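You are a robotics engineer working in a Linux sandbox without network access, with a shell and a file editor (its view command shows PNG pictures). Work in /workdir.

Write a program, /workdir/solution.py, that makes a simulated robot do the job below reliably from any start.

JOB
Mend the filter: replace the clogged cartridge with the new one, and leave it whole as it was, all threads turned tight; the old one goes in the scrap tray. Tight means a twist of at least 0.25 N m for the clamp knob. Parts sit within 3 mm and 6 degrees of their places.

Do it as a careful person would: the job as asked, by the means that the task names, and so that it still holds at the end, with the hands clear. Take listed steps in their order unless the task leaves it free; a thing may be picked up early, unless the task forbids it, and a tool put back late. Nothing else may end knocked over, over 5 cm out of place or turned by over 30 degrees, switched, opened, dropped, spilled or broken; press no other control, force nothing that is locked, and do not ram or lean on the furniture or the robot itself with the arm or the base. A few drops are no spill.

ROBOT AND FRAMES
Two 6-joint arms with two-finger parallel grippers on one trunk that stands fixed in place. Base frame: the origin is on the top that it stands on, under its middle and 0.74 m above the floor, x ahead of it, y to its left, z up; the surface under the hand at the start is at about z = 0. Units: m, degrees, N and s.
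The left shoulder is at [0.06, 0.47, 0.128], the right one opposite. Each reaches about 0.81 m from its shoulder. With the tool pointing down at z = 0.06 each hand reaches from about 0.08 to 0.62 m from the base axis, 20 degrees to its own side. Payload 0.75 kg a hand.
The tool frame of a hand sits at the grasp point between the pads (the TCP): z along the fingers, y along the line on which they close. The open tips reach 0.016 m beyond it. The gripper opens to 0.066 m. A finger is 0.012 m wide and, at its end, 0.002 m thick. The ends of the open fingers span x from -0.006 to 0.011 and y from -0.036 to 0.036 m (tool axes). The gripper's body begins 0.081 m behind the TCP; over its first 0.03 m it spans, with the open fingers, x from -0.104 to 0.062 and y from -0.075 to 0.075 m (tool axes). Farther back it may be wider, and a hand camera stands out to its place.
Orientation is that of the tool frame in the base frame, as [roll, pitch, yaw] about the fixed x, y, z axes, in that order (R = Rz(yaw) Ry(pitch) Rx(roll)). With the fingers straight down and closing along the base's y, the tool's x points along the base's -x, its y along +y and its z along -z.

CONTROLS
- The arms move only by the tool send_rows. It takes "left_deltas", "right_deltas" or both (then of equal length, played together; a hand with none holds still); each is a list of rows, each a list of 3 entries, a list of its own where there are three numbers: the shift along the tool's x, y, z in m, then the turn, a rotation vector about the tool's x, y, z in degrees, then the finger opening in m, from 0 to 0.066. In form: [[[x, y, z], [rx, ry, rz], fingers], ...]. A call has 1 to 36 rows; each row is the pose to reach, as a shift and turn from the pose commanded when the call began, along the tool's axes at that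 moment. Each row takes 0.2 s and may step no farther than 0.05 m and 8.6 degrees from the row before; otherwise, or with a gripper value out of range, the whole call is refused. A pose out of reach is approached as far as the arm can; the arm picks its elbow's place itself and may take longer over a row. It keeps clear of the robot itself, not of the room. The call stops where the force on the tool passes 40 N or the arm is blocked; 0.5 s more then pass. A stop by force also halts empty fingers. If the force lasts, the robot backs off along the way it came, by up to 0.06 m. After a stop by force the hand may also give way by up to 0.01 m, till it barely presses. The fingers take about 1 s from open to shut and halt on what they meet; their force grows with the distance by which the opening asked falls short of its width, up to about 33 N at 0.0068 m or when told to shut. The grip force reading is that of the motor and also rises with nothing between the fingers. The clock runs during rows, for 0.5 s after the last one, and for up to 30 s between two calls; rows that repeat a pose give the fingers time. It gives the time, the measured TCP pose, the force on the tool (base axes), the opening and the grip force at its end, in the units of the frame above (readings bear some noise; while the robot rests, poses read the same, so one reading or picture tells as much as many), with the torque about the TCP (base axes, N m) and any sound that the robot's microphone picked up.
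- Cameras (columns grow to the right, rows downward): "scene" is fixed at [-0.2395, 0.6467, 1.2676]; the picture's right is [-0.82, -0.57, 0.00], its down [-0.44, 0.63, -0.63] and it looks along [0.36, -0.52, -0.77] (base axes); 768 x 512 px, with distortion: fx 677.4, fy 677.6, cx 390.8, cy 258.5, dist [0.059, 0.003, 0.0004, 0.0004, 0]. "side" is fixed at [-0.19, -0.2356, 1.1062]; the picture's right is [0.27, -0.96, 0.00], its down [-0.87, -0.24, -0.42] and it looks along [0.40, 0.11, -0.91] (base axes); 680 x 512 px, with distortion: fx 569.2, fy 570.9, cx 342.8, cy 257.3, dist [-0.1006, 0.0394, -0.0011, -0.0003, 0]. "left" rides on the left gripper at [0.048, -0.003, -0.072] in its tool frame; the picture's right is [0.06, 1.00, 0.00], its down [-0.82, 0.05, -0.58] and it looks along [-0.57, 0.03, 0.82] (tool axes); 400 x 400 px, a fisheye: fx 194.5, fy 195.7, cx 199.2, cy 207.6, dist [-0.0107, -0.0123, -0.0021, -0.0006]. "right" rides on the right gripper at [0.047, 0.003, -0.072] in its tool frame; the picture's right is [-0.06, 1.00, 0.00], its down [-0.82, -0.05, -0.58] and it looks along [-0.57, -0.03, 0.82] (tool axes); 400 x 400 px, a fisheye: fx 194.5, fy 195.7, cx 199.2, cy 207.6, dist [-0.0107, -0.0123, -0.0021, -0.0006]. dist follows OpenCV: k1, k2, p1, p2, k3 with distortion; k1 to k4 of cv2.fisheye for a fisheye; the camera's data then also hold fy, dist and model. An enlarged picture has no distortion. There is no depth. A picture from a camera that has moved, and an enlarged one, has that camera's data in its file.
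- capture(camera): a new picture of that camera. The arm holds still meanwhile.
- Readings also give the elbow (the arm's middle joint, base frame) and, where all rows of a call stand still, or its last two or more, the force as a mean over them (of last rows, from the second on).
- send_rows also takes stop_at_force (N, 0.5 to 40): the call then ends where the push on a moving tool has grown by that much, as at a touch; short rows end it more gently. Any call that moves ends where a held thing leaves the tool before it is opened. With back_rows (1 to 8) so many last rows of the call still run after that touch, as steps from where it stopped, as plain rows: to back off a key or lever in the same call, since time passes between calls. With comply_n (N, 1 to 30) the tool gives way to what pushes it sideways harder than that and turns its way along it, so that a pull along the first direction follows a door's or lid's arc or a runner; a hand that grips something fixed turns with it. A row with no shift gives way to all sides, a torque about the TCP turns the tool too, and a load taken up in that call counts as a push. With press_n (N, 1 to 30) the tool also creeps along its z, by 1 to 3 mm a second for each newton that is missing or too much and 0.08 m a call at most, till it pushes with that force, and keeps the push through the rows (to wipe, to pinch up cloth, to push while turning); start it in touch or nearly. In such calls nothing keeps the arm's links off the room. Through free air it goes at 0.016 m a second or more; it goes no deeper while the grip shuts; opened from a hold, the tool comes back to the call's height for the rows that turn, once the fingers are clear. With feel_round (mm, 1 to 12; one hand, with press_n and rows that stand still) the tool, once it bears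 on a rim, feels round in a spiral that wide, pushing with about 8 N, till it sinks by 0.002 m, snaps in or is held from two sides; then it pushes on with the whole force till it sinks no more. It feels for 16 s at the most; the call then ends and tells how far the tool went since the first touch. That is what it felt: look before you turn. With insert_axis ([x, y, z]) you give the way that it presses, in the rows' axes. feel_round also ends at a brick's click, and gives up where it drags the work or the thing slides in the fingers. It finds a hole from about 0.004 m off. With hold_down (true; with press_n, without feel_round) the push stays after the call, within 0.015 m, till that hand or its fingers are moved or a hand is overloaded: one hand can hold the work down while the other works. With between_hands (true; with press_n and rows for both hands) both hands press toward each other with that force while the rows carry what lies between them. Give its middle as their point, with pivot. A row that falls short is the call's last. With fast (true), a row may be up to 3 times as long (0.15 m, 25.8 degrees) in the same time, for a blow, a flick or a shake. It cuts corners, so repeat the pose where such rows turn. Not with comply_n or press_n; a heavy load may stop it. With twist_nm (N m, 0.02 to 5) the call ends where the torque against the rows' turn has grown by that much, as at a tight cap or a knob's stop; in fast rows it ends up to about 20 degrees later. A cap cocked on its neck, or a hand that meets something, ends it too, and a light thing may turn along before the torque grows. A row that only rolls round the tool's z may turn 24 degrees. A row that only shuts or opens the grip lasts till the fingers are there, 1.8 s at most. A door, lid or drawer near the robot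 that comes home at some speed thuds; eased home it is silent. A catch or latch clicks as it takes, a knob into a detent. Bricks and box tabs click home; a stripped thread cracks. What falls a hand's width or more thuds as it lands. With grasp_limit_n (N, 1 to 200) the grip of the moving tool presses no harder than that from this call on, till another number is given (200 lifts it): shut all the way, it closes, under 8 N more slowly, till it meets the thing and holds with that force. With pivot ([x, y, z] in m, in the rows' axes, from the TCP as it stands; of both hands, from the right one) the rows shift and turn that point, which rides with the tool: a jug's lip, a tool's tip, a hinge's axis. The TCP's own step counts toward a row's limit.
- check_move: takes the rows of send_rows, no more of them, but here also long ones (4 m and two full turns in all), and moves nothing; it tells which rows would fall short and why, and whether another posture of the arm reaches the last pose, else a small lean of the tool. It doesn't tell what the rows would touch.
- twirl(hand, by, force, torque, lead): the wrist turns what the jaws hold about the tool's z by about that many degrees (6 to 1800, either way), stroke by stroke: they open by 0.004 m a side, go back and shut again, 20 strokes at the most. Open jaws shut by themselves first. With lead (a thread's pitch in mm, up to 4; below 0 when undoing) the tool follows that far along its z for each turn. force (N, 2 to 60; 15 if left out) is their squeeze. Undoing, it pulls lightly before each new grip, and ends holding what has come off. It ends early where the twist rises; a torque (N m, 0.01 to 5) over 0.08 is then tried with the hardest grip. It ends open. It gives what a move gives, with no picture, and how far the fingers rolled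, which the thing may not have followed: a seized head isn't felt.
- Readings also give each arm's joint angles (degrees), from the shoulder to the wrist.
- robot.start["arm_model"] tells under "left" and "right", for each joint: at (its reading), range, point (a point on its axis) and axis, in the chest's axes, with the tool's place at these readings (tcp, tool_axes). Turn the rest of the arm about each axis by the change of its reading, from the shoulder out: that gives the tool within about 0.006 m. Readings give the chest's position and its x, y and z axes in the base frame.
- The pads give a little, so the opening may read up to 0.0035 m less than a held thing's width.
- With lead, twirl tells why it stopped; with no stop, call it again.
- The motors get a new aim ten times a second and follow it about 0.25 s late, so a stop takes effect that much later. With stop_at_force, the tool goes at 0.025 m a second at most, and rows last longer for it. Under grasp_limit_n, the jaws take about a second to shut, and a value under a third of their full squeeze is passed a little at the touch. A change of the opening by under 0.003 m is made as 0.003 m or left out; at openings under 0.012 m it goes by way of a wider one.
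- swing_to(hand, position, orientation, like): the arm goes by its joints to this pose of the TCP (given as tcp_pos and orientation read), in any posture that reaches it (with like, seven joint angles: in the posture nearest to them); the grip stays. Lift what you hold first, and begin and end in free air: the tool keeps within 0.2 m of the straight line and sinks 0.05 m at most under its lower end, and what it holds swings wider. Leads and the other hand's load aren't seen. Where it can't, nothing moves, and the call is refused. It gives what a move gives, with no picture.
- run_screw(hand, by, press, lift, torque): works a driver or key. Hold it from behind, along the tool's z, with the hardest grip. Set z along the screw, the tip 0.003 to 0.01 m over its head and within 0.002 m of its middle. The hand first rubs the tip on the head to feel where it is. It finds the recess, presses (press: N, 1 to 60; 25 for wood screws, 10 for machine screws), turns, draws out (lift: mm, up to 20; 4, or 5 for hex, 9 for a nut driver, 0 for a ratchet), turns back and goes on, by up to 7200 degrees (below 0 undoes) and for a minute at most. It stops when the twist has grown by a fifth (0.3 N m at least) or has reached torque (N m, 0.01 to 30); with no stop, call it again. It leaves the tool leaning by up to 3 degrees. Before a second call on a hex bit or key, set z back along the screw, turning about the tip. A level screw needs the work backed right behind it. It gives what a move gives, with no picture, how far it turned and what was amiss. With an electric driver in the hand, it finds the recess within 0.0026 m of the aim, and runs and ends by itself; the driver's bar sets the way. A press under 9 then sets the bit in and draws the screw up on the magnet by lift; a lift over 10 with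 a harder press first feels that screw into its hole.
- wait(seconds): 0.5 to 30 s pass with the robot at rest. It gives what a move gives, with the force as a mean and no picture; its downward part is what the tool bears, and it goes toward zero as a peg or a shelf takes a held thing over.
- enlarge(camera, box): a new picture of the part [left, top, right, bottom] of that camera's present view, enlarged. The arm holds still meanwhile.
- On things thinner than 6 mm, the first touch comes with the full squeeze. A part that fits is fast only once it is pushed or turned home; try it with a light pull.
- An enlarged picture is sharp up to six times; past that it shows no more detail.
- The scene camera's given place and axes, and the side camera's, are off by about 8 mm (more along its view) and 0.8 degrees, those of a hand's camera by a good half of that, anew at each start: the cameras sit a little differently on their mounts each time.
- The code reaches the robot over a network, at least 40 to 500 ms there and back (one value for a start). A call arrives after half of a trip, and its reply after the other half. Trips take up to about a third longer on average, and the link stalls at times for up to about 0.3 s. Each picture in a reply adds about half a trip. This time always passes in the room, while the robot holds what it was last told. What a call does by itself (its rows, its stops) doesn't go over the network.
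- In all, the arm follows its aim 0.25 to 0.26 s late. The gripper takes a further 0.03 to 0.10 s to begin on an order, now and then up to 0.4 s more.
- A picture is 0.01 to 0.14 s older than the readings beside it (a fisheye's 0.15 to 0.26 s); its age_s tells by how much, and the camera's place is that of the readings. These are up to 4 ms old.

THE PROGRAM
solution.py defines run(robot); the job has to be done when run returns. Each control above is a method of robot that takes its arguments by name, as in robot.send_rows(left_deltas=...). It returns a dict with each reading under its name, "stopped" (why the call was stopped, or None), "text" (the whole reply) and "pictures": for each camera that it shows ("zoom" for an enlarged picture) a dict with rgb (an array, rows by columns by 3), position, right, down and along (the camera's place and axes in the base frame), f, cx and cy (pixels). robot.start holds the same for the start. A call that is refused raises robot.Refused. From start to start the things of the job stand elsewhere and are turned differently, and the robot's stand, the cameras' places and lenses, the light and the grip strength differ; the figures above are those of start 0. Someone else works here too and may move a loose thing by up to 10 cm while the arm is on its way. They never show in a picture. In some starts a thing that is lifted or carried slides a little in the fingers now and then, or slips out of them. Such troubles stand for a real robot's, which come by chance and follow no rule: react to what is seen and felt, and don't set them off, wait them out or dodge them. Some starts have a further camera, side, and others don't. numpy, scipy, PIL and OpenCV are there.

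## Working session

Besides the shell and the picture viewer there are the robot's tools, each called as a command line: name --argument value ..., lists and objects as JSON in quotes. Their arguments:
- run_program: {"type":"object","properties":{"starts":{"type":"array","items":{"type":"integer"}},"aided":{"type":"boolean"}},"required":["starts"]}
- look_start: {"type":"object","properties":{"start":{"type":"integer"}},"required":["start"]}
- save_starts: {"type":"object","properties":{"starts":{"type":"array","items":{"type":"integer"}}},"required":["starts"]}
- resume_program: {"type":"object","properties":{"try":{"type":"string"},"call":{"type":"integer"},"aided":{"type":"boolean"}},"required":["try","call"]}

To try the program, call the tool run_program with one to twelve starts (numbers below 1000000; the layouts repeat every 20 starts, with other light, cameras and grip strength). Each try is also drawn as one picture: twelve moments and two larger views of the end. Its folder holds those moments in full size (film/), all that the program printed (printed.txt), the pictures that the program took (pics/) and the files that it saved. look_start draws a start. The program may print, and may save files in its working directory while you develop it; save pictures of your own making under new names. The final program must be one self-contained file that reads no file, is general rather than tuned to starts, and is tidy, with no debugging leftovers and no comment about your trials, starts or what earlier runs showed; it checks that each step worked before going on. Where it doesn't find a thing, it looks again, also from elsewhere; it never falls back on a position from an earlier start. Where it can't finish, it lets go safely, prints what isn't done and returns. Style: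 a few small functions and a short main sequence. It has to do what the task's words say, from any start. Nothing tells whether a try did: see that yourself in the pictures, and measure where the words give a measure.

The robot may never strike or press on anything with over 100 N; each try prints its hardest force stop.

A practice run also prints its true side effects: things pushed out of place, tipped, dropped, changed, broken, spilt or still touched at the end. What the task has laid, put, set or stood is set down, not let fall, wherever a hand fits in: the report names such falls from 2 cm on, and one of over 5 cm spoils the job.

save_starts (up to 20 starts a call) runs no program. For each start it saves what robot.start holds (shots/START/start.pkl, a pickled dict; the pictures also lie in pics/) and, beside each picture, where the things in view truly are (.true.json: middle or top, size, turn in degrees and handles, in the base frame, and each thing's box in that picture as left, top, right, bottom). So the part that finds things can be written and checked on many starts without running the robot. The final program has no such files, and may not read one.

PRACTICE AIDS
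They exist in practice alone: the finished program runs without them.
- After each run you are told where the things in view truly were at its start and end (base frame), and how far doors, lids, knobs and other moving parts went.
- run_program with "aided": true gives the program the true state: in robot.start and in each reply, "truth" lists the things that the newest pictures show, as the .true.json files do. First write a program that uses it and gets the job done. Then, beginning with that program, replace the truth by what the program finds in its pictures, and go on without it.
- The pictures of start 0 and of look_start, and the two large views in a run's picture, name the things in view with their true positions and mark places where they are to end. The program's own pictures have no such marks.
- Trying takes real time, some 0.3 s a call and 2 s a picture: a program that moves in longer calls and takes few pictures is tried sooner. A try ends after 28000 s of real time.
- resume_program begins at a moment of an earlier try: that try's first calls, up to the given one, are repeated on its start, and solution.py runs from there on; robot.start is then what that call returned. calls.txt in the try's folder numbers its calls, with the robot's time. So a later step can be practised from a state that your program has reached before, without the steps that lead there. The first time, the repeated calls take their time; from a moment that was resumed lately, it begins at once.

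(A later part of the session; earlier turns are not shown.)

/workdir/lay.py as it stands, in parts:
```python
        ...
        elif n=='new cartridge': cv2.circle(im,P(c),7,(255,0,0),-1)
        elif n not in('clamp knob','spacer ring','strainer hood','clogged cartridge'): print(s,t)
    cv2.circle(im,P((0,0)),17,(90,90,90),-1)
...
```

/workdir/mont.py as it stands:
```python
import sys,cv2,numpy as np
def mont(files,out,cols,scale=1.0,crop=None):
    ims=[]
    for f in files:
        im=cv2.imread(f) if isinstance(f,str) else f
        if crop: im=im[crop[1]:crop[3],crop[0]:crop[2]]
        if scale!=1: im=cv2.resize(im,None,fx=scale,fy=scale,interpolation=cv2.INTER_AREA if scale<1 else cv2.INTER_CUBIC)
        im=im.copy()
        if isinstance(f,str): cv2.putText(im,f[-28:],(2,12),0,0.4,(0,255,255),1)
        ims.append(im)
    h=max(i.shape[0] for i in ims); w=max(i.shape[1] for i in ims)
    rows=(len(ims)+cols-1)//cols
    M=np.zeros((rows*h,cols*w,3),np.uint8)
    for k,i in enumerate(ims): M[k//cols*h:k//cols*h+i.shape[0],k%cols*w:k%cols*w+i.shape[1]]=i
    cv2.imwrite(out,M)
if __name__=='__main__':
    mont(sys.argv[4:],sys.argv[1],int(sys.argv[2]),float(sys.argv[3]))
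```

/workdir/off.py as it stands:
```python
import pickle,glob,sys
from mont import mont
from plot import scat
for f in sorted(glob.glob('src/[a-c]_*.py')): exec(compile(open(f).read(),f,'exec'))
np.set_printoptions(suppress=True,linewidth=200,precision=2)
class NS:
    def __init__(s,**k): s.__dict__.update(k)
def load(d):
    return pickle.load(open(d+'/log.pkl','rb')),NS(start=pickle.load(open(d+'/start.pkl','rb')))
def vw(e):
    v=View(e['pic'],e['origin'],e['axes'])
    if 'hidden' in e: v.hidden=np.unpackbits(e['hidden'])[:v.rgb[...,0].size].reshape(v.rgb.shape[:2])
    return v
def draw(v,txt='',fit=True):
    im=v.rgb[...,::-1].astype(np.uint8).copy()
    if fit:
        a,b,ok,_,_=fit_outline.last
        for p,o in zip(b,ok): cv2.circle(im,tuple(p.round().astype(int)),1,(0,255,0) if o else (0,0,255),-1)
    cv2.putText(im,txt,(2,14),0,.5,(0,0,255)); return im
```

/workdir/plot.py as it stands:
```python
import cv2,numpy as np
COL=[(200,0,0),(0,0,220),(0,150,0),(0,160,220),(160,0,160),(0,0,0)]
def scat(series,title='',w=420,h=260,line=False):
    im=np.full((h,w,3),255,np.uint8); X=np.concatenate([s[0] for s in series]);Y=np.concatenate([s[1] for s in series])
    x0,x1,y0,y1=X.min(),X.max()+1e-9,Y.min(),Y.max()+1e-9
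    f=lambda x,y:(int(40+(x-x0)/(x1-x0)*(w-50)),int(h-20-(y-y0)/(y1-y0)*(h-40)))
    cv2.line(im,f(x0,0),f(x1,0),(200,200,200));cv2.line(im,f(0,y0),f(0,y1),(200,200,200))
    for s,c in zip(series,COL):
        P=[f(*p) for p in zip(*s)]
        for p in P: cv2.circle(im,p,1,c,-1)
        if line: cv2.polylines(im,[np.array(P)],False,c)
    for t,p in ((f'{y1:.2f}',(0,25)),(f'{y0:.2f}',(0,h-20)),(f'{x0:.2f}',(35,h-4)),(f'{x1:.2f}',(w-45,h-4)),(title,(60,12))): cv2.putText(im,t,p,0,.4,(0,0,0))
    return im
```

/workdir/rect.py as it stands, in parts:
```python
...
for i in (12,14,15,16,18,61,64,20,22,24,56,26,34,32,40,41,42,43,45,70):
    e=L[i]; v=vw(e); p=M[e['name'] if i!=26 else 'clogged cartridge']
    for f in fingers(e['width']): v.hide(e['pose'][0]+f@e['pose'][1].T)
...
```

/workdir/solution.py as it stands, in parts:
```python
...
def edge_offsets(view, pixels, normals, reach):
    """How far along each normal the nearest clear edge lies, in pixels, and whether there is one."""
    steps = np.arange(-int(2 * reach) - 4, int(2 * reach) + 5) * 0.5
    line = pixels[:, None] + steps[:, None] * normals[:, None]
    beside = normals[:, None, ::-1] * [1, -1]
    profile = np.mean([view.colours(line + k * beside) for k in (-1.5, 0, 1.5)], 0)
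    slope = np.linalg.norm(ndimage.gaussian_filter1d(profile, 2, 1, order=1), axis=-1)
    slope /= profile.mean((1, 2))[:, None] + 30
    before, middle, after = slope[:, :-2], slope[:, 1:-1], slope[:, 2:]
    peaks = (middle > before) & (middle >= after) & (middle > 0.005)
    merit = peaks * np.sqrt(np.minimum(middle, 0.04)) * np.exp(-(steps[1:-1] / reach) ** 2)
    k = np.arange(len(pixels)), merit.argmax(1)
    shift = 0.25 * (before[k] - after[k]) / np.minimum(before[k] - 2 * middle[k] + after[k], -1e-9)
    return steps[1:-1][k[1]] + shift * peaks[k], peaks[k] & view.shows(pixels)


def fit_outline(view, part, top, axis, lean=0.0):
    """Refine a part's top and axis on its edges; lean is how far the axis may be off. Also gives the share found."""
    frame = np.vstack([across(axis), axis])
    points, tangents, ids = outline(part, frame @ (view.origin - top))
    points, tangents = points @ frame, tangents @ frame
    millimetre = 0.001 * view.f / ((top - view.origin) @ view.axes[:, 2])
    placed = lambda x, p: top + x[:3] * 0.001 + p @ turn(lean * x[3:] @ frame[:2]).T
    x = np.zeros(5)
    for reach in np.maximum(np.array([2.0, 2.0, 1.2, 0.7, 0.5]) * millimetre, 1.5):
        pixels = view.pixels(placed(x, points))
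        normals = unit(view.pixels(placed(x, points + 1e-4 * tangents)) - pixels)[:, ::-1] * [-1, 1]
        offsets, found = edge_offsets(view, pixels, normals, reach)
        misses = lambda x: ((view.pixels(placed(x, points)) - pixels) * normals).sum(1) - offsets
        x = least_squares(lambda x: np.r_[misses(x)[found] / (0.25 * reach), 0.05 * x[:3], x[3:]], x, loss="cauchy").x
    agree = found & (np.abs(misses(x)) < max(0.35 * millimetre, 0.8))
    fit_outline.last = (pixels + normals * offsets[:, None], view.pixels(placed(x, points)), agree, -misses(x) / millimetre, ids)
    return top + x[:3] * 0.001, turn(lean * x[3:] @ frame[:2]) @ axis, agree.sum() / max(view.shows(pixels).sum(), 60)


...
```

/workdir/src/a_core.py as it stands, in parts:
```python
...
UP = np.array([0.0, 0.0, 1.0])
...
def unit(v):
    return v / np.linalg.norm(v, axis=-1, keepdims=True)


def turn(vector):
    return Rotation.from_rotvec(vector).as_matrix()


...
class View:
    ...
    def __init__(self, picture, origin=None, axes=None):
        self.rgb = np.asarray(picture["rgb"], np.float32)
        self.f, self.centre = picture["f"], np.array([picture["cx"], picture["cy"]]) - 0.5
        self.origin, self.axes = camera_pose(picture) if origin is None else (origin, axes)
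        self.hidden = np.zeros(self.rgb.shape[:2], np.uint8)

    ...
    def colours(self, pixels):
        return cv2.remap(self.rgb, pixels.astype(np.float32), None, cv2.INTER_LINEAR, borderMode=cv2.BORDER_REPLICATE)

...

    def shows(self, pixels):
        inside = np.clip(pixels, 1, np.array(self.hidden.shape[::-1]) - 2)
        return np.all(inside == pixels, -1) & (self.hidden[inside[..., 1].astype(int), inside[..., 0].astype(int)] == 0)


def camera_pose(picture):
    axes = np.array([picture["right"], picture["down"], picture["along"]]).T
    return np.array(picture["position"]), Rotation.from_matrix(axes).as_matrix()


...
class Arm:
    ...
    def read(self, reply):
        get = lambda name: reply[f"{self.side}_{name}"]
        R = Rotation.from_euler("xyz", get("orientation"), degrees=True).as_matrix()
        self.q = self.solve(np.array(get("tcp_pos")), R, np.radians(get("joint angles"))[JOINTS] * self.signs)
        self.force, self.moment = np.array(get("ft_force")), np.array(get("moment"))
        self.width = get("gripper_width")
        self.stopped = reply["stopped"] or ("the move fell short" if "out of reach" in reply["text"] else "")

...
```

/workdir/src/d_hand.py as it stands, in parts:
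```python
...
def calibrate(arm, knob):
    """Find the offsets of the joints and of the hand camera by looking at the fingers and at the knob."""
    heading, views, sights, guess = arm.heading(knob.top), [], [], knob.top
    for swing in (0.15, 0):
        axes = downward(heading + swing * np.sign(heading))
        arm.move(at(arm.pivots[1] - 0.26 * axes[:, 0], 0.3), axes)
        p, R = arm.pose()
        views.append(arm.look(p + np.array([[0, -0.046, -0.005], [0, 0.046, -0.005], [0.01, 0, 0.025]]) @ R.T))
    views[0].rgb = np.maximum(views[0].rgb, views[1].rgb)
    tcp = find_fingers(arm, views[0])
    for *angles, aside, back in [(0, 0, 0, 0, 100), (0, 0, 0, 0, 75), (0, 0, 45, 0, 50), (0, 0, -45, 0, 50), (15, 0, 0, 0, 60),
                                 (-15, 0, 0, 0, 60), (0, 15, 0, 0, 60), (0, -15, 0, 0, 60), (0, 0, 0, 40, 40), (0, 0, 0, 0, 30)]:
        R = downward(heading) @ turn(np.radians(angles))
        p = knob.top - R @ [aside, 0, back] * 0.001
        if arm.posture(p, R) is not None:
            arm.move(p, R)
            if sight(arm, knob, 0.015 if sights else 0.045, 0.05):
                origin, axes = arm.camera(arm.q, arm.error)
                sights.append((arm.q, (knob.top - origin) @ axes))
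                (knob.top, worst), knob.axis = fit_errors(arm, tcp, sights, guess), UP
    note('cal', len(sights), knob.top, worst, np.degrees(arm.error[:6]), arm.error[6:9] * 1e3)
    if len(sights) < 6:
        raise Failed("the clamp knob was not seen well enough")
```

View /workdir/v/a.png

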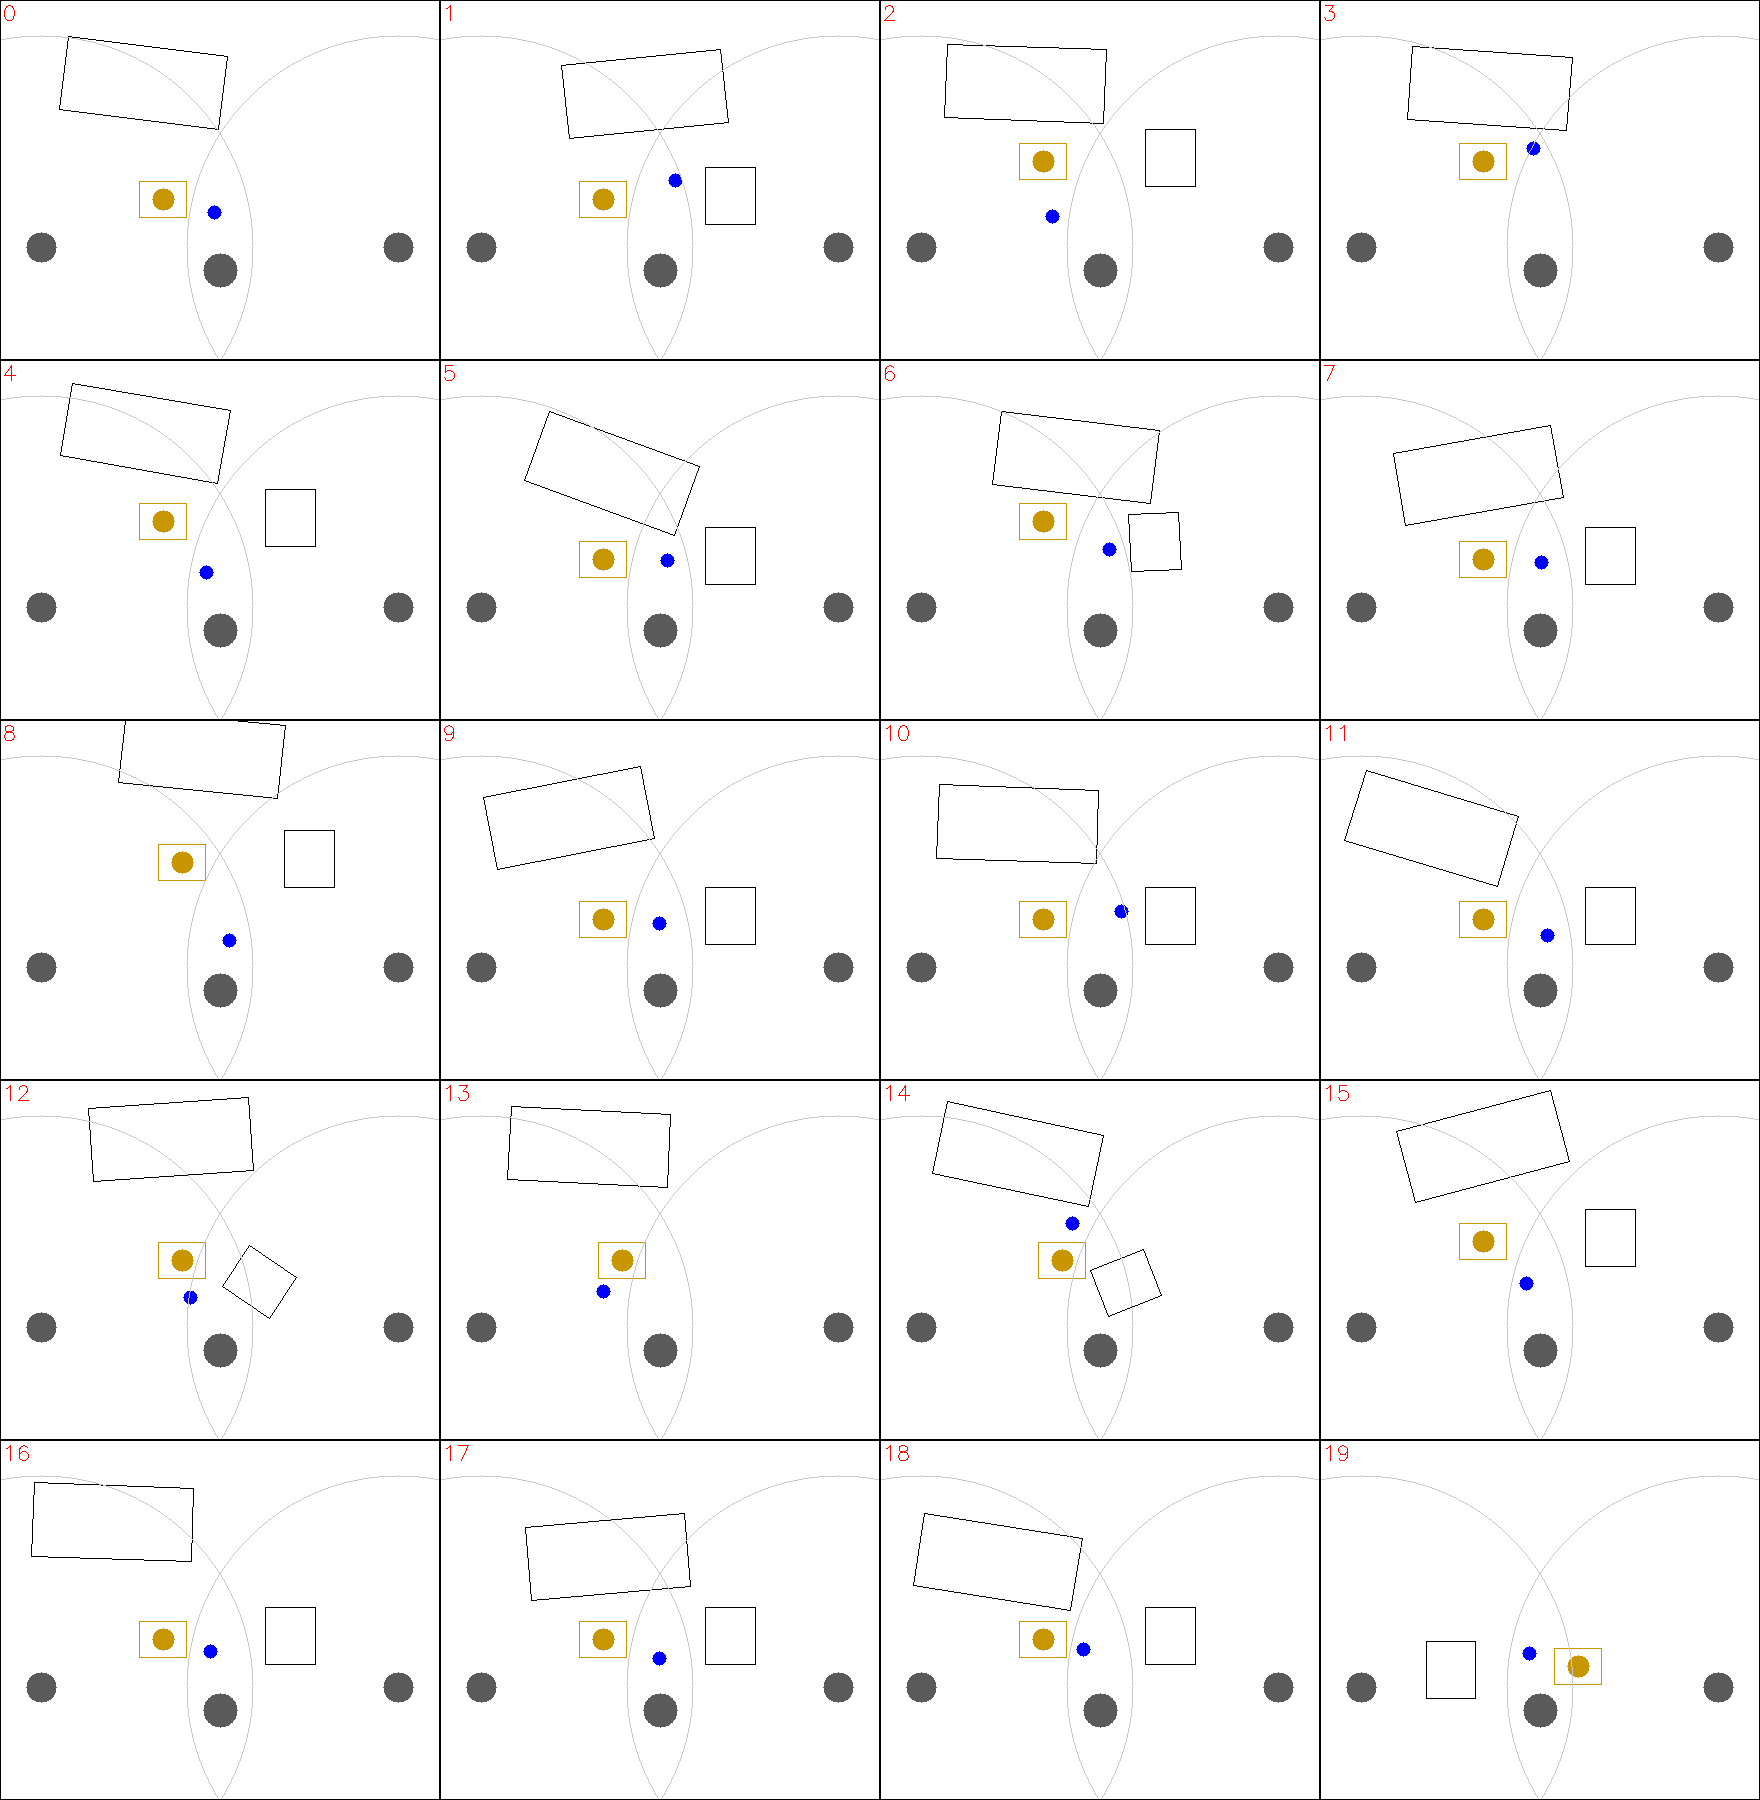

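```bash
cd /workdir && mkdir -p old && cp -r src old/src_018
cat > src/b_vision.py <<'E'


def ramp(value, low, high):
    return np.clip((value - low) / (high - low), 0, 1)


def blueness(rgb):
    return ramp((rgb[..., 2] - rgb[..., 0]) / (rgb[..., 2] + rgb[..., 0] + 20), 0.1, 0.22)


def redness(rgb):
    return ramp((rgb[..., 0] - rgb[..., 1]) / (rgb[..., 0] + rgb[..., 1] + 20), 0.17, 0.3)


def plainness(rgb):
    return 1 - np.maximum(blueness(rgb), redness(rgb))


class Part:
    """A round part with a bore, sized in mm. Each circle is an edge: (depth, radius, end face 1 or -1, on the wall)."""

    def __init__(self, name, radius, height, seat, grip, tint, circles, reversible=False):
        self.name, self.tint, self.reversible = name, tint, reversible
        self.radius, self.height, self.seat, self.grip = 0.001 * np.array([radius, height, seat, grip])
        mirrored = [(height - depth, r, -face, wall) for depth, r, face, wall in circles if reversible]
        self.circles = np.array(circles + mirrored) * [0.001, 0.001, 1, 1]
        self.top, self.axis, self.rider = None, UP, None

    def outline(self, tops, axes, eye, count):
        """For each pose: points on the edges, their tangents, which of them the eye sees, and points in the top."""
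        tops, axes = tops[:, None], axes[:, None]
        above = ((eye - tops) * axes).sum(-1)
        near = eye - tops - above[..., None] * axes
        away, near, side = np.linalg.norm(near, axis=-1), unit(near), np.cross(axes, unit(near))
        spoke = lambda angle: np.cos(angle)[..., None] * near + np.sin(angle)[..., None] * side
        depth, radius, face, wall = np.repeat(self.circles, count, 0).T
        angle = np.arange(len(depth)) * 2 * np.pi / count
        facing = np.maximum(0.3 * face * (above + depth), wall * (away * np.cos(angle) - radius))
        graze = np.arccos(np.minimum(self.radius / away, 1)) * (-1) ** np.arange(count)
        flank = np.linspace(0.1, 0.9, count) * depth[wall > 0].max()
        points = np.hstack([radius[:, None] * spoke(angle) - depth[:, None] * axes, self.radius * spoke(graze) - flank[:, None] * axes])
        seen = np.hstack([facing > 0.05 * np.hypot(away, above + depth), away - self.radius > 0.3 * np.abs(above + flank)])
        face = tops - 0.002 * axes + 0.7 * self.radius * spoke(np.arange(6) * np.pi / 3)
        return tops + points, np.hstack([spoke(angle + np.pi / 2), np.repeat(axes, count, 1)]), seen, face


def filter_parts():
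    cartridge = [(1.5, 4.8, 1, 0), (0, 6.3, 1, 0), (0.5, 19, 1, 1), (4, 19, 0, 1)]
    return (Part("clamp knob", 19, 20, 154, -1, blueness, [(0, 4.35, 1, 0), (0.5, 19, 1, 1), (14.5, 19, -1, 1), (20, 10, -1, 0), (20, 4.35, -1, 0)]),
            Part("bowl", 29, 104, 134, 8, plainness, [(0, 4.8, 1, 0), (0.5, 29, 1, 1), (0, 28.5, 0, 1), (103.5, 29, -1, 1)]),
            Part("spacer ring", 13, 20, 125, -1, redness, [(1, 4.8, 1, 0), (0, 5.8, 1, 0), (0.5, 13, 1, 1)], True),
            Part("strainer hood", 23, 27, 105, 4, plainness, [(0, 4.8, 1, 0), (0.5, 23, 1, 1), (0, 22.5, 1, 0), (26.5, 23, -1, 1)]),
            Part("clogged cartridge", 19, 72, 102, 10, plainness, cartridge, True),
            Part("new cartridge", 19, 72, 102, 10, blueness, cartridge, True))


def across(axis):
    u = unit(np.cross(axis, [1.0, 0, 0] if abs(axis[0]) < 0.8 else [0, 1.0, 0]))
    return np.array([u, np.cross(axis, u)])


def grid(half, step):
    count = int(half / step)
    return np.mgrid[-count:count + 1, -count:count + 1].transpose(1, 2, 0) * step


def edge_maps(view, slack):
    """For eight directions, how clearly an edge runs that way within slack pixels."""
    smooth = cv2.GaussianBlur(view.rgb, None, max(0.8, 0.3 * slack))
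    down, right = np.gradient(np.log(smooth + 15), axis=(0, 1))
    tensor = ((down - 1j * right) ** 2).sum(-1) / ((down ** 2 + right ** 2).sum(-1) + 0.025 ** 2)
    disc = np.uint8(np.linalg.norm(grid(slack, 1), axis=-1) <= 0.7 * slack)
    maps = [np.float32((tensor * np.exp(-0.25j * np.pi * k)).real) for k in range(8)]
    return np.array([cv2.GaussianBlur(cv2.dilate(m, disc) + 0.5 * cv2.erode(m, disc).clip(None, 0), None, 0.5 * slack) for m in maps])


def match(view, thing, poses, search, rise):
    """The best fit to the thing's edges and colour near the given (top, axis) poses, as score, top and axis."""
    ray = poses[0][0] - view.origin
    step = max(0.001, search / 35)
    maps = edge_maps(view, max(step * view.f / np.linalg.norm(ray), 1.5))
    tint = thing.tint(view.rgb)
    shifts = ((grid(search, step) @ across(unit(ray)))[..., None, :] + np.linspace(-0.6, 0.6, 41)[:, None] * ray).reshape(-1, 3)
    shifts = shifts[(np.hypot(shifts[:, 0], shifts[:, 1]) <= search) & (np.abs(shifts[:, 2]) <= rise)]
    results = []
    for top, axis in poses:
        points, tangents, seen, face = thing.outline(top + shifts, np.tile(axis, (len(shifts), 1)), view.origin, 14)
        pixels = view.pixels(points)
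        way = view.pixels(points + 1e-4 * tangents) - pixels
        direction = np.round(np.arctan2(way[..., 1], way[..., 0]) * 8 / np.pi).astype(int) % 8
        shown = seen & view.shows(pixels)
        scores = (maps[(direction, *view.cells(pixels))] * shown).sum(1) / np.maximum(shown.sum(1), 0.7 * seen.sum(1))
        scores *= ramp(tint[view.cells(view.pixels(face))].mean(1), 0, 0.6)
        results.append((scores.max(), top + shifts[scores.argmax()], axis))
    return max(results, key=lambda result: result[0])


def edge_offsets(view, pixels, normals, reach):
    """How far along each normal the nearest clear edge lies, in pixels, and whether there is one."""
    steps = np.arange(-int(2 * reach) - 4, int(2 * reach) + 5) * 0.5
    line = pixels[:, None] + steps[:, None] * normals[:, None]
    beside = normals[:, None, ::-1] * [1, -1]
    profile = np.mean([view.colours(line + k * beside) for k in (-1.5, 0, 1.5)], 0)
    slope = np.linalg.norm(ndimage.gaussian_filter1d(profile, 2, 1, order=1), axis=-1)
    slope /= profile.mean((1, 2))[:, None] + 30
    before, middle, after = slope[:, :-2], slope[:, 1:-1], slope[:, 2:]
    peaks = (middle > before) & (middle >= after) & (middle > 0.005)
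    merit = peaks * np.sqrt(np.minimum(middle, 0.04)) * np.exp(-(steps[1:-1] / reach) ** 2)
    k = np.arange(len(pixels)), merit.argmax(1)
    shift = 0.25 * (before[k] - after[k]) / np.minimum(before[k] - 2 * middle[k] + after[k], -1e-9)
    return steps[1:-1][k[1]] + shift * peaks[k], peaks[k] & view.shows(pixels)


def fit_outline(view, part, top, axis, lean):
    """Refine a part's top and axis on its edges; lean is how far the axis may be off. Also gives the share found."""
    points, tangents, seen, _ = part.outline(top[None], axis[None], view.origin, 72)
    points, tangents, frame = points[seen] - top, tangents[seen], across(axis)
    millimetre = 0.001 * view.f / ((top - view.origin) @ view.axes[:, 2])
    placed = lambda x, p: top + x[:3] * 0.001 + p @ turn(lean * x[3:] @ frame).T
    x = np.zeros(5)
    for reach in np.maximum(np.array([2.0, 2.0, 1.2, 0.7, 0.5]) * millimetre, 1.5):
        pixels = view.pixels(placed(x, points))
        normals = unit(view.pixels(placed(x, points + 1e-4 * tangents)) - pixels)[:, ::-1] * [-1, 1]
        offsets, found = edge_offsets(view, pixels, normals, reach)
        misses = lambda x: ((view.pixels(placed(x, points)) - pixels) * normals).sum(1) - offsets
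        x = least_squares(lambda x: np.r_[misses(x)[found] / (0.25 * reach), 0.05 * x[:3], x[3:]], x, loss="cauchy").x
    agree = found & (np.abs(misses(x)) < max(0.35 * millimetre, 0.8))
    fit_outline.last = (pixels + normals * offsets[:, None], view.pixels(placed(x, points)), agree, -misses(x) / millimetre, np.nonzero(seen[0])[0] // 72)
    return top + x[:3] * 0.001, turn(lean * x[3:] @ frame) @ axis, agree.sum() / max(view.shows(pixels).sum(), 60)
E
python - <<'E'
import re
s=open('/workdir/src/a_core.py').read()
old=s[s.index("    def shows(self, pixels):"):s.index("def camera_pose")]
new='''    def cells(self, pixels):
        inside = np.clip(pixels + 0.5, 0, np.array(self.hidden.shape[::-1]) - 1).astype(int)
        return inside[..., 1], inside[..., 0]

    def shows(self, pixels):
        return self.hidden[self.cells(pixels)] == 0


'''
s=s.replace(old,new).replace("self.hidden = np.zeros(self.rgb.shape[:2], np.uint8)","self.hidden = np.pad(np.zeros(self.rgb[1:-1, 1:-1].shape[:2], np.uint8), 1, constant_values=1)")
open('/workdir/src/a_core.py','w').write(s)
s=open('/workdir/off.py').read()
s=s.replace("v.hidden=np.unpackbits","v.hidden|=np.unpackbits")
open('/workdir/off.py','w').write(s)
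E
cat > m1.py <<'E'
from off import *
import time
P={p.name:p for p in filter_parts()}
rng=np.random.default_rng(0); ims=[]; rows={}
for d in sys.argv[1:]:
    L,rb=load('runs/'+d)
    for i,e in enumerate(L):
        if 'top' not in e or e['score']<.25: continue
        if e['name']=='clamp knob' and i%3: continue
        v=vw(e); part=P[e['name']]; top0,ax=e['top'],e['guess'][1]
        held=abs(e['width']-2*part.radius)<.004
        if part.name=='strainer hood': part=P['spacer ring']; top0=top0+e['axis']*.02
        S=.008 if held else .03
        g=top0+rng.uniform(-1,1,3)*[S*.5,S*.5,.005]
        t=time.time(); sc,top,a=match(v,part,[(g,ax)],S,.01); t=time.time()-t
        top2,a2,sh=fit_outline(v,part,top,a,.1 if held else .02)
        rows.setdefault((part.name,held),[]).append([sc,sh,np.linalg.norm(top-top0)*1e3,*((top2-top0)@e['pose'][1]*1e3),np.degrees(np.linalg.norm(a2-e['axis'])),t])
        if np.linalg.norm(top2-top0)>.0012 or sh<.6 or sc<.4 or len(rows[part.name,held])==1: ims.append(draw(v,f'{d} {i} {sc:.2f} {sh:.2f} {np.linalg.norm(top2-top0)*1e3:.1f}'))
for k,r in sorted(rows.items()):
    r=np.array(r); print(k,len(r),'min',r.min(0),'max',r.max(0))
mont(ims[:20],'v/a.png',5)
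E
python m1.py 016_start2 016_start13
```

```text
('bowl', np.False_) 4 min [ 0.76  0.79  0.43 -0.49 -0.04  0.01  0.04  0.24] max [ 0.84  0.98  1.26 -0.01  0.    0.55  0.24  0.35]
('bowl', np.True_) 4 min [ 0.75  0.95  0.42 -0.14 -0.    0.    0.04  0.05] max [0.79 0.97 0.8  0.   0.01 0.22 0.42 0.08]
('clamp knob', np.False_) 6 min [ 0.86  0.85  0.29 -0.   -0.01 -0.95  0.05  0.25] max [0.89 0.97 3.02 0.34 0.02 0.01 1.31 0.36]
('clamp knob', np.True_) 14 min [ 0.69  0.92  0.65 -0.02 -0.11 -2.43  0.05  0.05] max [0.79 0.95 3.79 1.68 0.02 0.03 1.74 0.08]
('clogged cartridge', np.False_) 2 min [ 0.71  0.85  0.49 -0.78 -0.03 -0.17  0.36  0.56] max [0.72 0.88 1.04 0.04 0.   0.87 0.91 0.63]
('clogged cartridge', np.True_) 2 min [ 0.82  0.9   0.67 -0.01 -0.   -0.04  0.01  0.07] max [ 0.83  0.9   0.76  0.04 -0.    0.02  0.04  0.07]
('new cartridge', np.False_) 3 min [ 0.83  0.81  0.7  -0.06 -0.01 -0.2   0.09  0.48] max [ 0.85  0.98  1.46  0.09 -0.    0.17  0.42  0.52]
('new cartridge', np.True_) 2 min [ 0.74  0.91  1.43 -1.17 -0.02  0.02  0.15  0.07] max [ 0.79  0.92  3.31 -0.    0.    1.52  1.62  0.07]
('spacer ring', np.False_) 4 min [ 0.68  0.76  2.8  -0.27 -0.03 -0.11  0.5   0.4 ] max [ 0.89  0.96  5.36 -0.14  0.05  0.31  0.95  0.6 ]
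('spacer ring', np.True_) 4 min [ 0.76  0.95  1.34 -0.13 -0.06 -0.33  0.18  0.05] max [ 0.83  0.96  3.39 -0.01  0.12  0.35  0.82  0.06]
```

View /workdir/v/a.png

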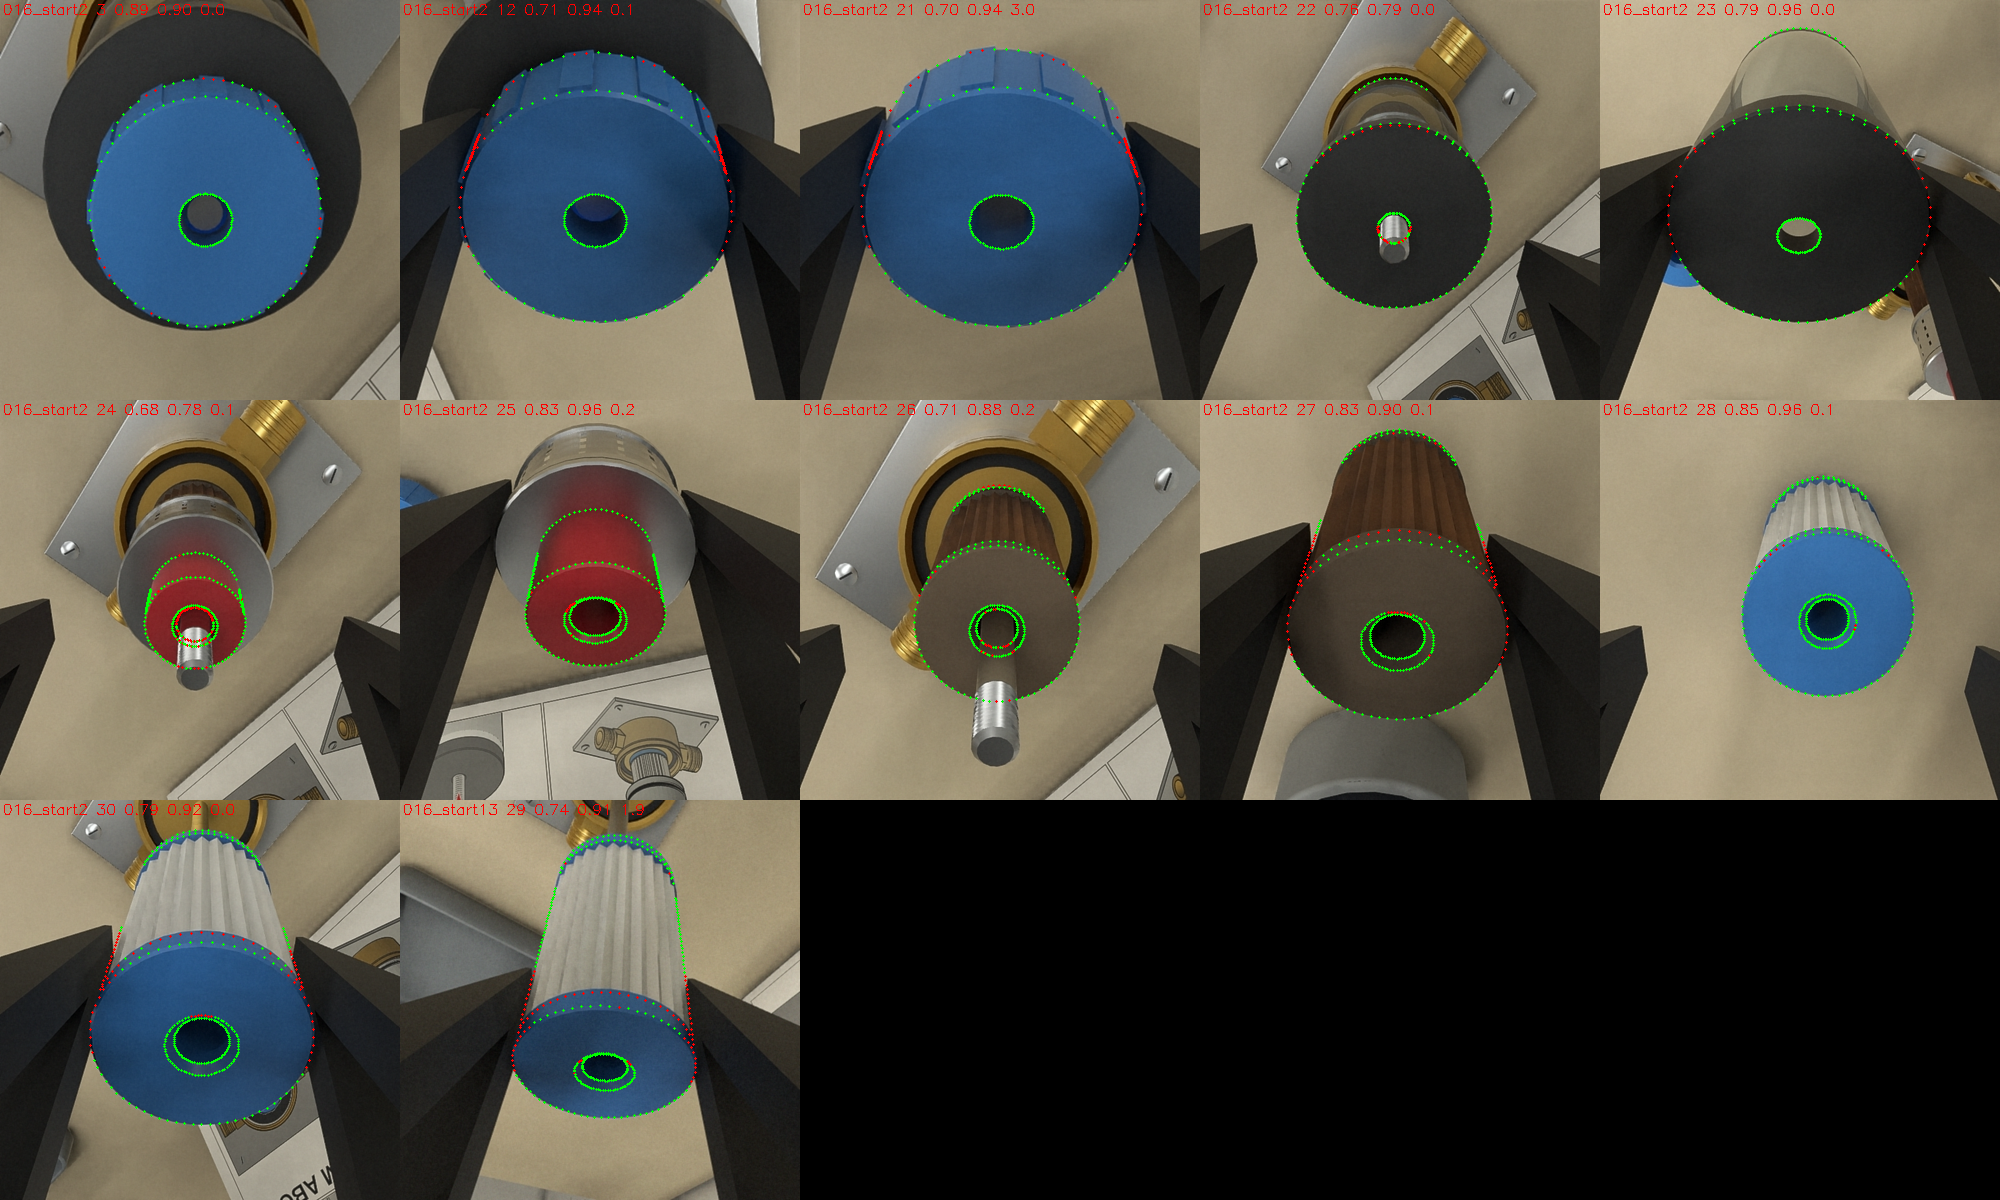

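```bash
cd /workdir && python - <<'E'
s=open('src/b_vision.py').read()
s=s.replace("(-1) ** np.arange(count)","(-1) ** np.arange(16)").replace("np.linspace(0.1, 0.9, count)","np.linspace(0.1, 0.9, 16)").replace("np.repeat(axes, count, 1)","np.repeat(axes, 16, 1)")
s=s.replace("(0.5, 19, 1, 1), (4, 19, 0, 1)]","(0.5, 19, 1, 1), (0, 18.5, 0, 1), (4, 19, 0, 1)]").replace("(0.5, 13, 1, 1)]","(0.5, 13, 1, 1), (0, 12.5, 0, 1)]")
s=s.replace("""    return top + x[:3] * 0.001, turn(lean * x[3:] @ frame) @ axis, agree.sum() / max(view.shows(pixels).sum(), 60)
""","""    share = (found * np.exp(-(misses(x) / max(0.4 * millimetre, 1.0)) ** 2)).sum() / max(view.shows(pixels).sum(), 60)
    return share, top + x[:3] * 0.001, turn(lean * x[3:] @ frame) @ axis, fit_outline.last


def recognise(view, part, poses, search, rise, lean):
    score, top, axis = match(view, part, poses, search, rise)
    fits = [fit_outline(view, part, top + depth * (top - view.origin), axis, lean) for depth in (-0.04, -0.02, 0, 0.02, 0.04)]
    share, top, axis, fit_outline.last = max(fits, key=lambda fit: fit[0])
    return score, share, top, axis
""")
open('src/b_vision.py','w').write(s)
s=open('m1.py').read()
s=s.replace("""sc,top,a=match(v,part,[(g,ax)],S,.01); t=time.time()-t
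        top2,a2,sh=fit_outline(v,part,top,a,.1 if held else .02)""","""sc,sh,top2,a2=recognise(v,part,[(g,ax)],S,.01,.1 if held else .02); t=time.time()-t""").replace("np.linalg.norm(top-top0)*1e3,","").replace(" or len(rows[part.name,held])==1","").replace(">.0012",">.0009")
open('m1.py','w').write(s)
E
python m1.py 016_start2 016_start13 016_start12 016_start14 016_start4 016_start5 016_start10 016_start8
```

```text
('bowl', np.False_) 14 min [ 0.76  0.72 -0.53 -0.04 -0.    0.03  0.34] max [ 0.9   0.97 -0.    0.14  1.    0.65  0.81]
('bowl', np.True_) 14 min [ 0.74  0.91 -0.13 -0.03 -0.2   0.06  0.13] max [0.8  0.98 0.13 0.01 0.22 0.45 0.19]
('clamp knob', np.False_) 26 min [ 0.86  0.85 -0.09 -0.01 -0.35  0.05  0.34] max [0.92 0.94 0.12 0.01 0.24 0.77 0.67]
('clamp knob', np.True_) 43 min [ 0.66  0.92 -0.02 -0.16 -2.44  0.05  0.14] max [0.89 0.96 1.69 0.02 0.04 1.77 0.35]
('clogged cartridge', np.False_) 8 min [ 0.71  0.83 -0.81 -0.03 -0.23  0.29  0.73] max [0.74 0.87 0.12 0.01 0.92 0.94 0.96]
('clogged cartridge', np.True_) 8 min [ 0.82  0.87  0.11 -0.02 -0.24  0.27  0.19] max [ 0.84  0.94  0.18  0.   -0.17  0.31  0.24]
('new cartridge', np.False_) 13 min [ 0.82  0.7   0.03 -0.27 -0.22  0.01  0.32] max [ 0.87  0.95  0.13  0.01 -0.06  0.39  1.11]
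('new cartridge', np.True_) 6 min [ 0.75  0.85 -0.98 -0.02 -0.19  0.08  0.18] max [0.78 0.95 0.12 0.   1.27 1.47 0.3 ]
('spacer ring', np.False_) 14 min [ 0.63  0.71 -0.17 -0.07 -0.35  0.52  0.6 ] max [ 0.89  0.88 -0.01  0.13  0.3   1.04  1.09]
('spacer ring', np.True_) 14 min [ 0.69  0.88 -0.03 -0.27 -0.45  0.05  0.17] max [0.83 0.94 0.22 0.22 0.31 1.21 0.2 ]
```

View /workdir/v/a.png

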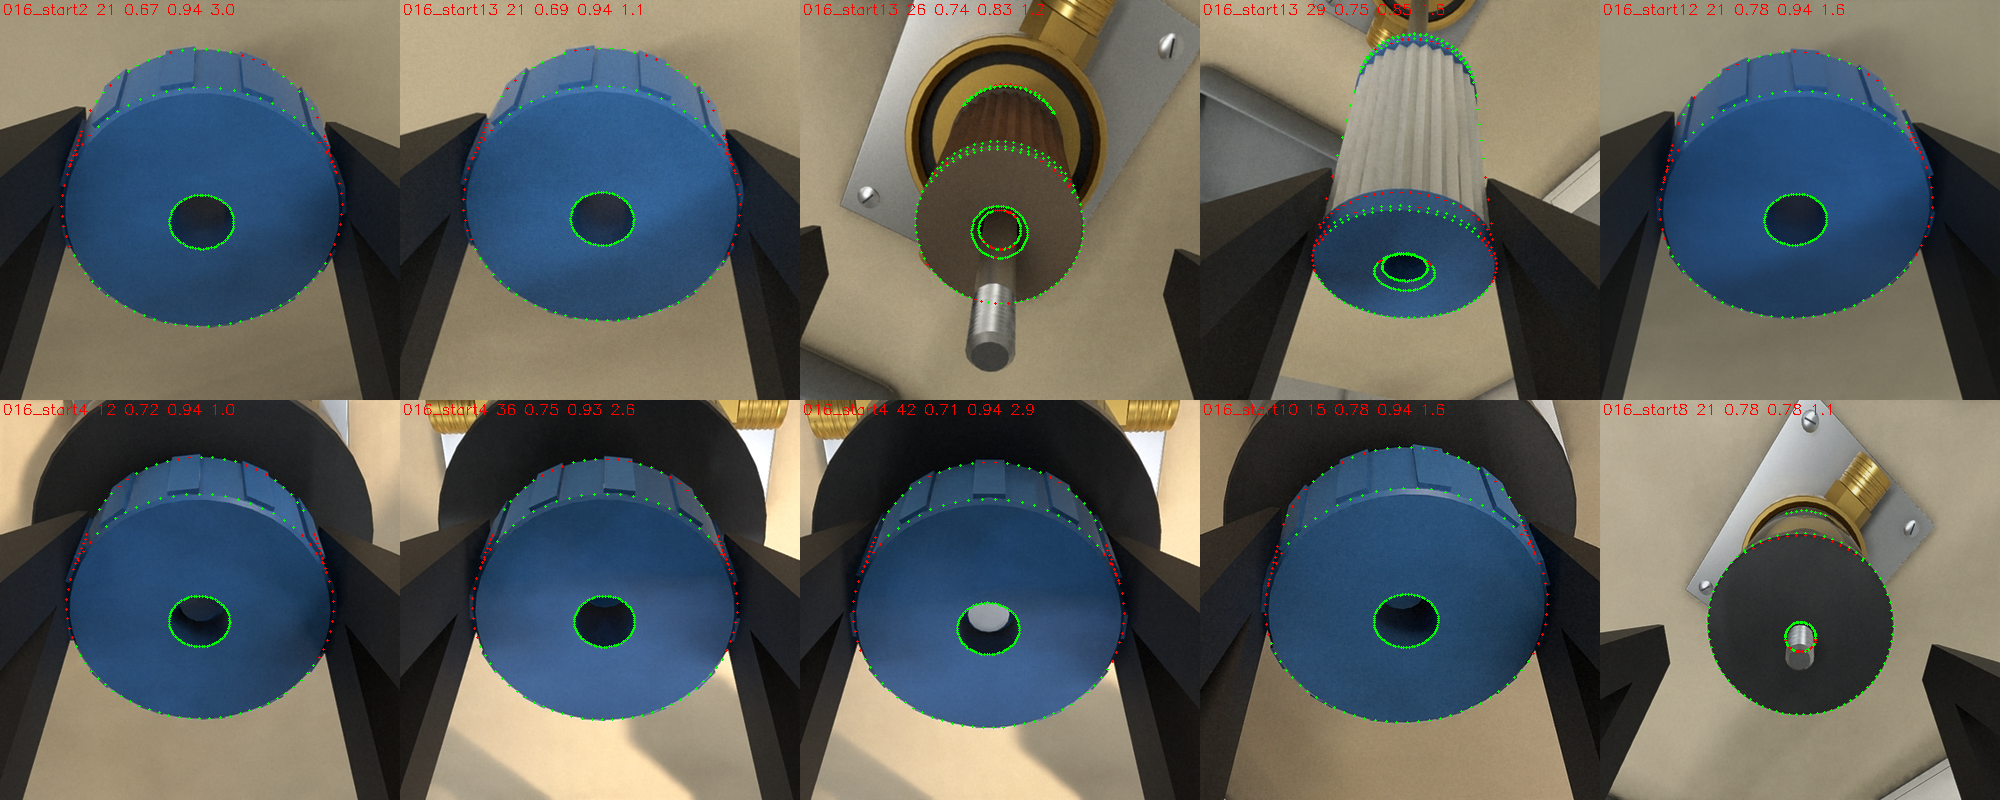

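```bash
cd /workdir && sed -i 's/\[(0, 4.35, 1, 0), (0.5, 19, 1, 1), (14.5/[(0, 4.35, 1, 0), (0.5, 19, 1, 1), (0, 18.5, 0, 1), (14.5/' src/b_vision.py && cat > m2.py <<'E'
from off import *
P={p.name:p for p in filter_parts()}
rows={}; ims=[]
for d in sys.argv[1:]:
    L,rb=load('runs/'+d)
    for i,e in enumerate(L):
        if 'top' not in e or e['score']<.25: continue
        if e['name']=='clamp knob' and i%3: continue
        v=vw(e); part=P[e['name']]; top0,ax=e['top'],e['guess'][1]
        if abs(e['width']-2*part.radius)>.004: continue
        if part.name=='strainer hood': part=P['spacer ring']; top0=top0+e['axis']*.02
        sc,sh,top2,a2=recognise(v,part,[(top0,ax)],.008,.01,.1)
        _,_,ok,m,ids=fit_outline.last; shown=v.shows(fit_outline.last[1])
        for k in set(ids):
            s=(ids==k)&shown
            if s.sum()>3: rows.setdefault((part.name,k),[]).append([np.median(m[s]),ok[s].mean()])
        if part.name=='new cartridge': print(d,i,(top2-e['pose'][0])@e['pose'][1]*1e3,np.degrees(a2@e['pose'][1])[:2],'guess',(e['guess'][0]-e['pose'][0])@e['pose'][1]*1e3,np.degrees(ax@e['pose'][1])[:2],sh)
        if (d,i)==('016_start13',29): cv2.imwrite('v/a.png',np.hstack([cv2.resize(draw(v,fit=f)[:340,90:310],None,fx=3,fy=3) for f in (0,1)]))
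for (n,k),r in sorted(rows.items()):
    r=np.array(r); print(n,P[n].circles[k][:2]*1e3 if k<len(P[n].circles) else 'flank',len(r),r.mean(0),r.std(0))
E
python m2.py 016_start2 016_start13 016_start12 016_start14 016_start4 016_start5 016_start10 016_start8
```

```text
016_start2 30 [ -0.62  -0.18 -10.72] [0.34 0.08] guess [ -0.49  -0.83 -11.86] [ 0.96 -0.05] 0.9055911223630215
016_start13 29 [-3.    0.1  -8.11] [-14.73  -0.32] guess [-2.95 -0.22 -9.29] [-14.68  -0.35] 0.8473419499512612
016_start12 30 [  0.06   0.1  -10.45] [0.18 0.9 ] guess [ -0.12  -0.26 -11.64] [0.35 0.59] 0.8989107676057949
016_start14 28 [ 0.14  0.16 -8.54] [-0.11  0.34] guess [ 1.85  0.07 -9.74] [-0.2   0.45] 0.9438069529268492
016_start4 28 [ 0.19  0.37 -9.12] [0.67 0.5 ] guess [  0.27  -0.21 -10.26] [0.98 0.33] 0.9119265137874912
016_start8 29 [ -0.03   0.27 -10.23] [-0.36  0.25] guess [ -0.17   0.11 -10.86] [0.23 0.3 ] 0.9465469773856819
bowl [0.  4.8] 14 [-0.01  0.99] [0.01 0.02]
bowl [ 0.5 29. ] 14 [-0.01  1.  ] [0.01 0.01]
bowl [ 0.  28.5] 14 [0.03 0.68] [0.03 0.09]
bowl [103.5  29. ] 14 [-0.01  0.99] [0.02 0.03]
clamp knob [0.   4.35] 43 [-0.01  1.  ] [0.01 0.  ]
clamp knob [ 0.5 19. ] 43 [0.01 1.  ] [0.01 0.01]
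clamp knob [ 0.  18.5] 43 [-0.02  0.99] [0.01 0.04]
clamp knob [14.5 19. ] 43 [0.02 0.68] [0.05 0.05]
clamp knob flank 1 [0.15 1.  ] [0. 0.]
clogged cartridge [1.5 4.8] 8 [0. 1.] [0. 0.]
clogged cartridge [0.  6.3] 8 [-0.01  0.9 ] [0.01 0.05]
clogged cartridge [ 0.5 19. ] 8 [-0.02  0.99] [0.   0.01]
clogged cartridge [ 0.  18.5] 8 [0.   0.88] [0.02 0.1 ]
clogged cartridge [ 4. 19.] 8 [0.33 0.61] [0.04 0.17]
clogged cartridge [71.5 19. ] 8 [-0.25  1.  ] [0.01 0.  ]
clogged cartridge [72.  18.5] 8 [-0.  1.] [0.01 0.  ]
clogged cartridge [68. 19.] 8 [0.15 1.  ] [0.04 0.  ]
clogged cartridge flank 1 [0.33 0.2 ] [0. 0.]
new cartridge [1.5 4.8] 6 [0. 1.] [0.02 0.  ]
new cartridge [0.  6.3] 6 [-0.01  0.94] [0.01 0.04]
new cartridge [ 0.5 19. ] 6 [-0.02  0.99] [0.02 0.01]
new cartridge [ 0.  18.5] 6 [-0.01  1.  ] [0.01 0.  ]
new cartridge [ 4. 19.] 6 [0.37 0.54] [0.1  0.31]
new cartridge [71.5 19. ] 6 [-0.08  1.  ] [0.15 0.  ]
new cartridge [72.  18.5] 6 [-0.01  1.  ] [0.12 0.  ]
new cartridge [68. 19.] 6 [0.01 0.95] [0.13 0.08]
new cartridge flank 1 [-0.04  1.  ] [0. 0.]
spacer ring [1.  4.8] 14 [-0.04  1.  ] [0.01 0.  ]
spacer ring [0.  5.8] 14 [-0.05  0.89] [0.02 0.05]
spacer ring [ 0.5 13. ] 14 [0.03 0.96] [0.01 0.01]
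spacer ring [ 0.  12.5] 14 [0.01 0.86] [0.01 0.07]
spacer ring [19.5 13. ] 14 [-0.03  0.98] [0.01 0.03]
spacer ring [20.  12.5] 14 [0.2  0.94] [0.02 0.05]
spacer ring flank 14 [0. 1.] [0.02 0.  ]
```

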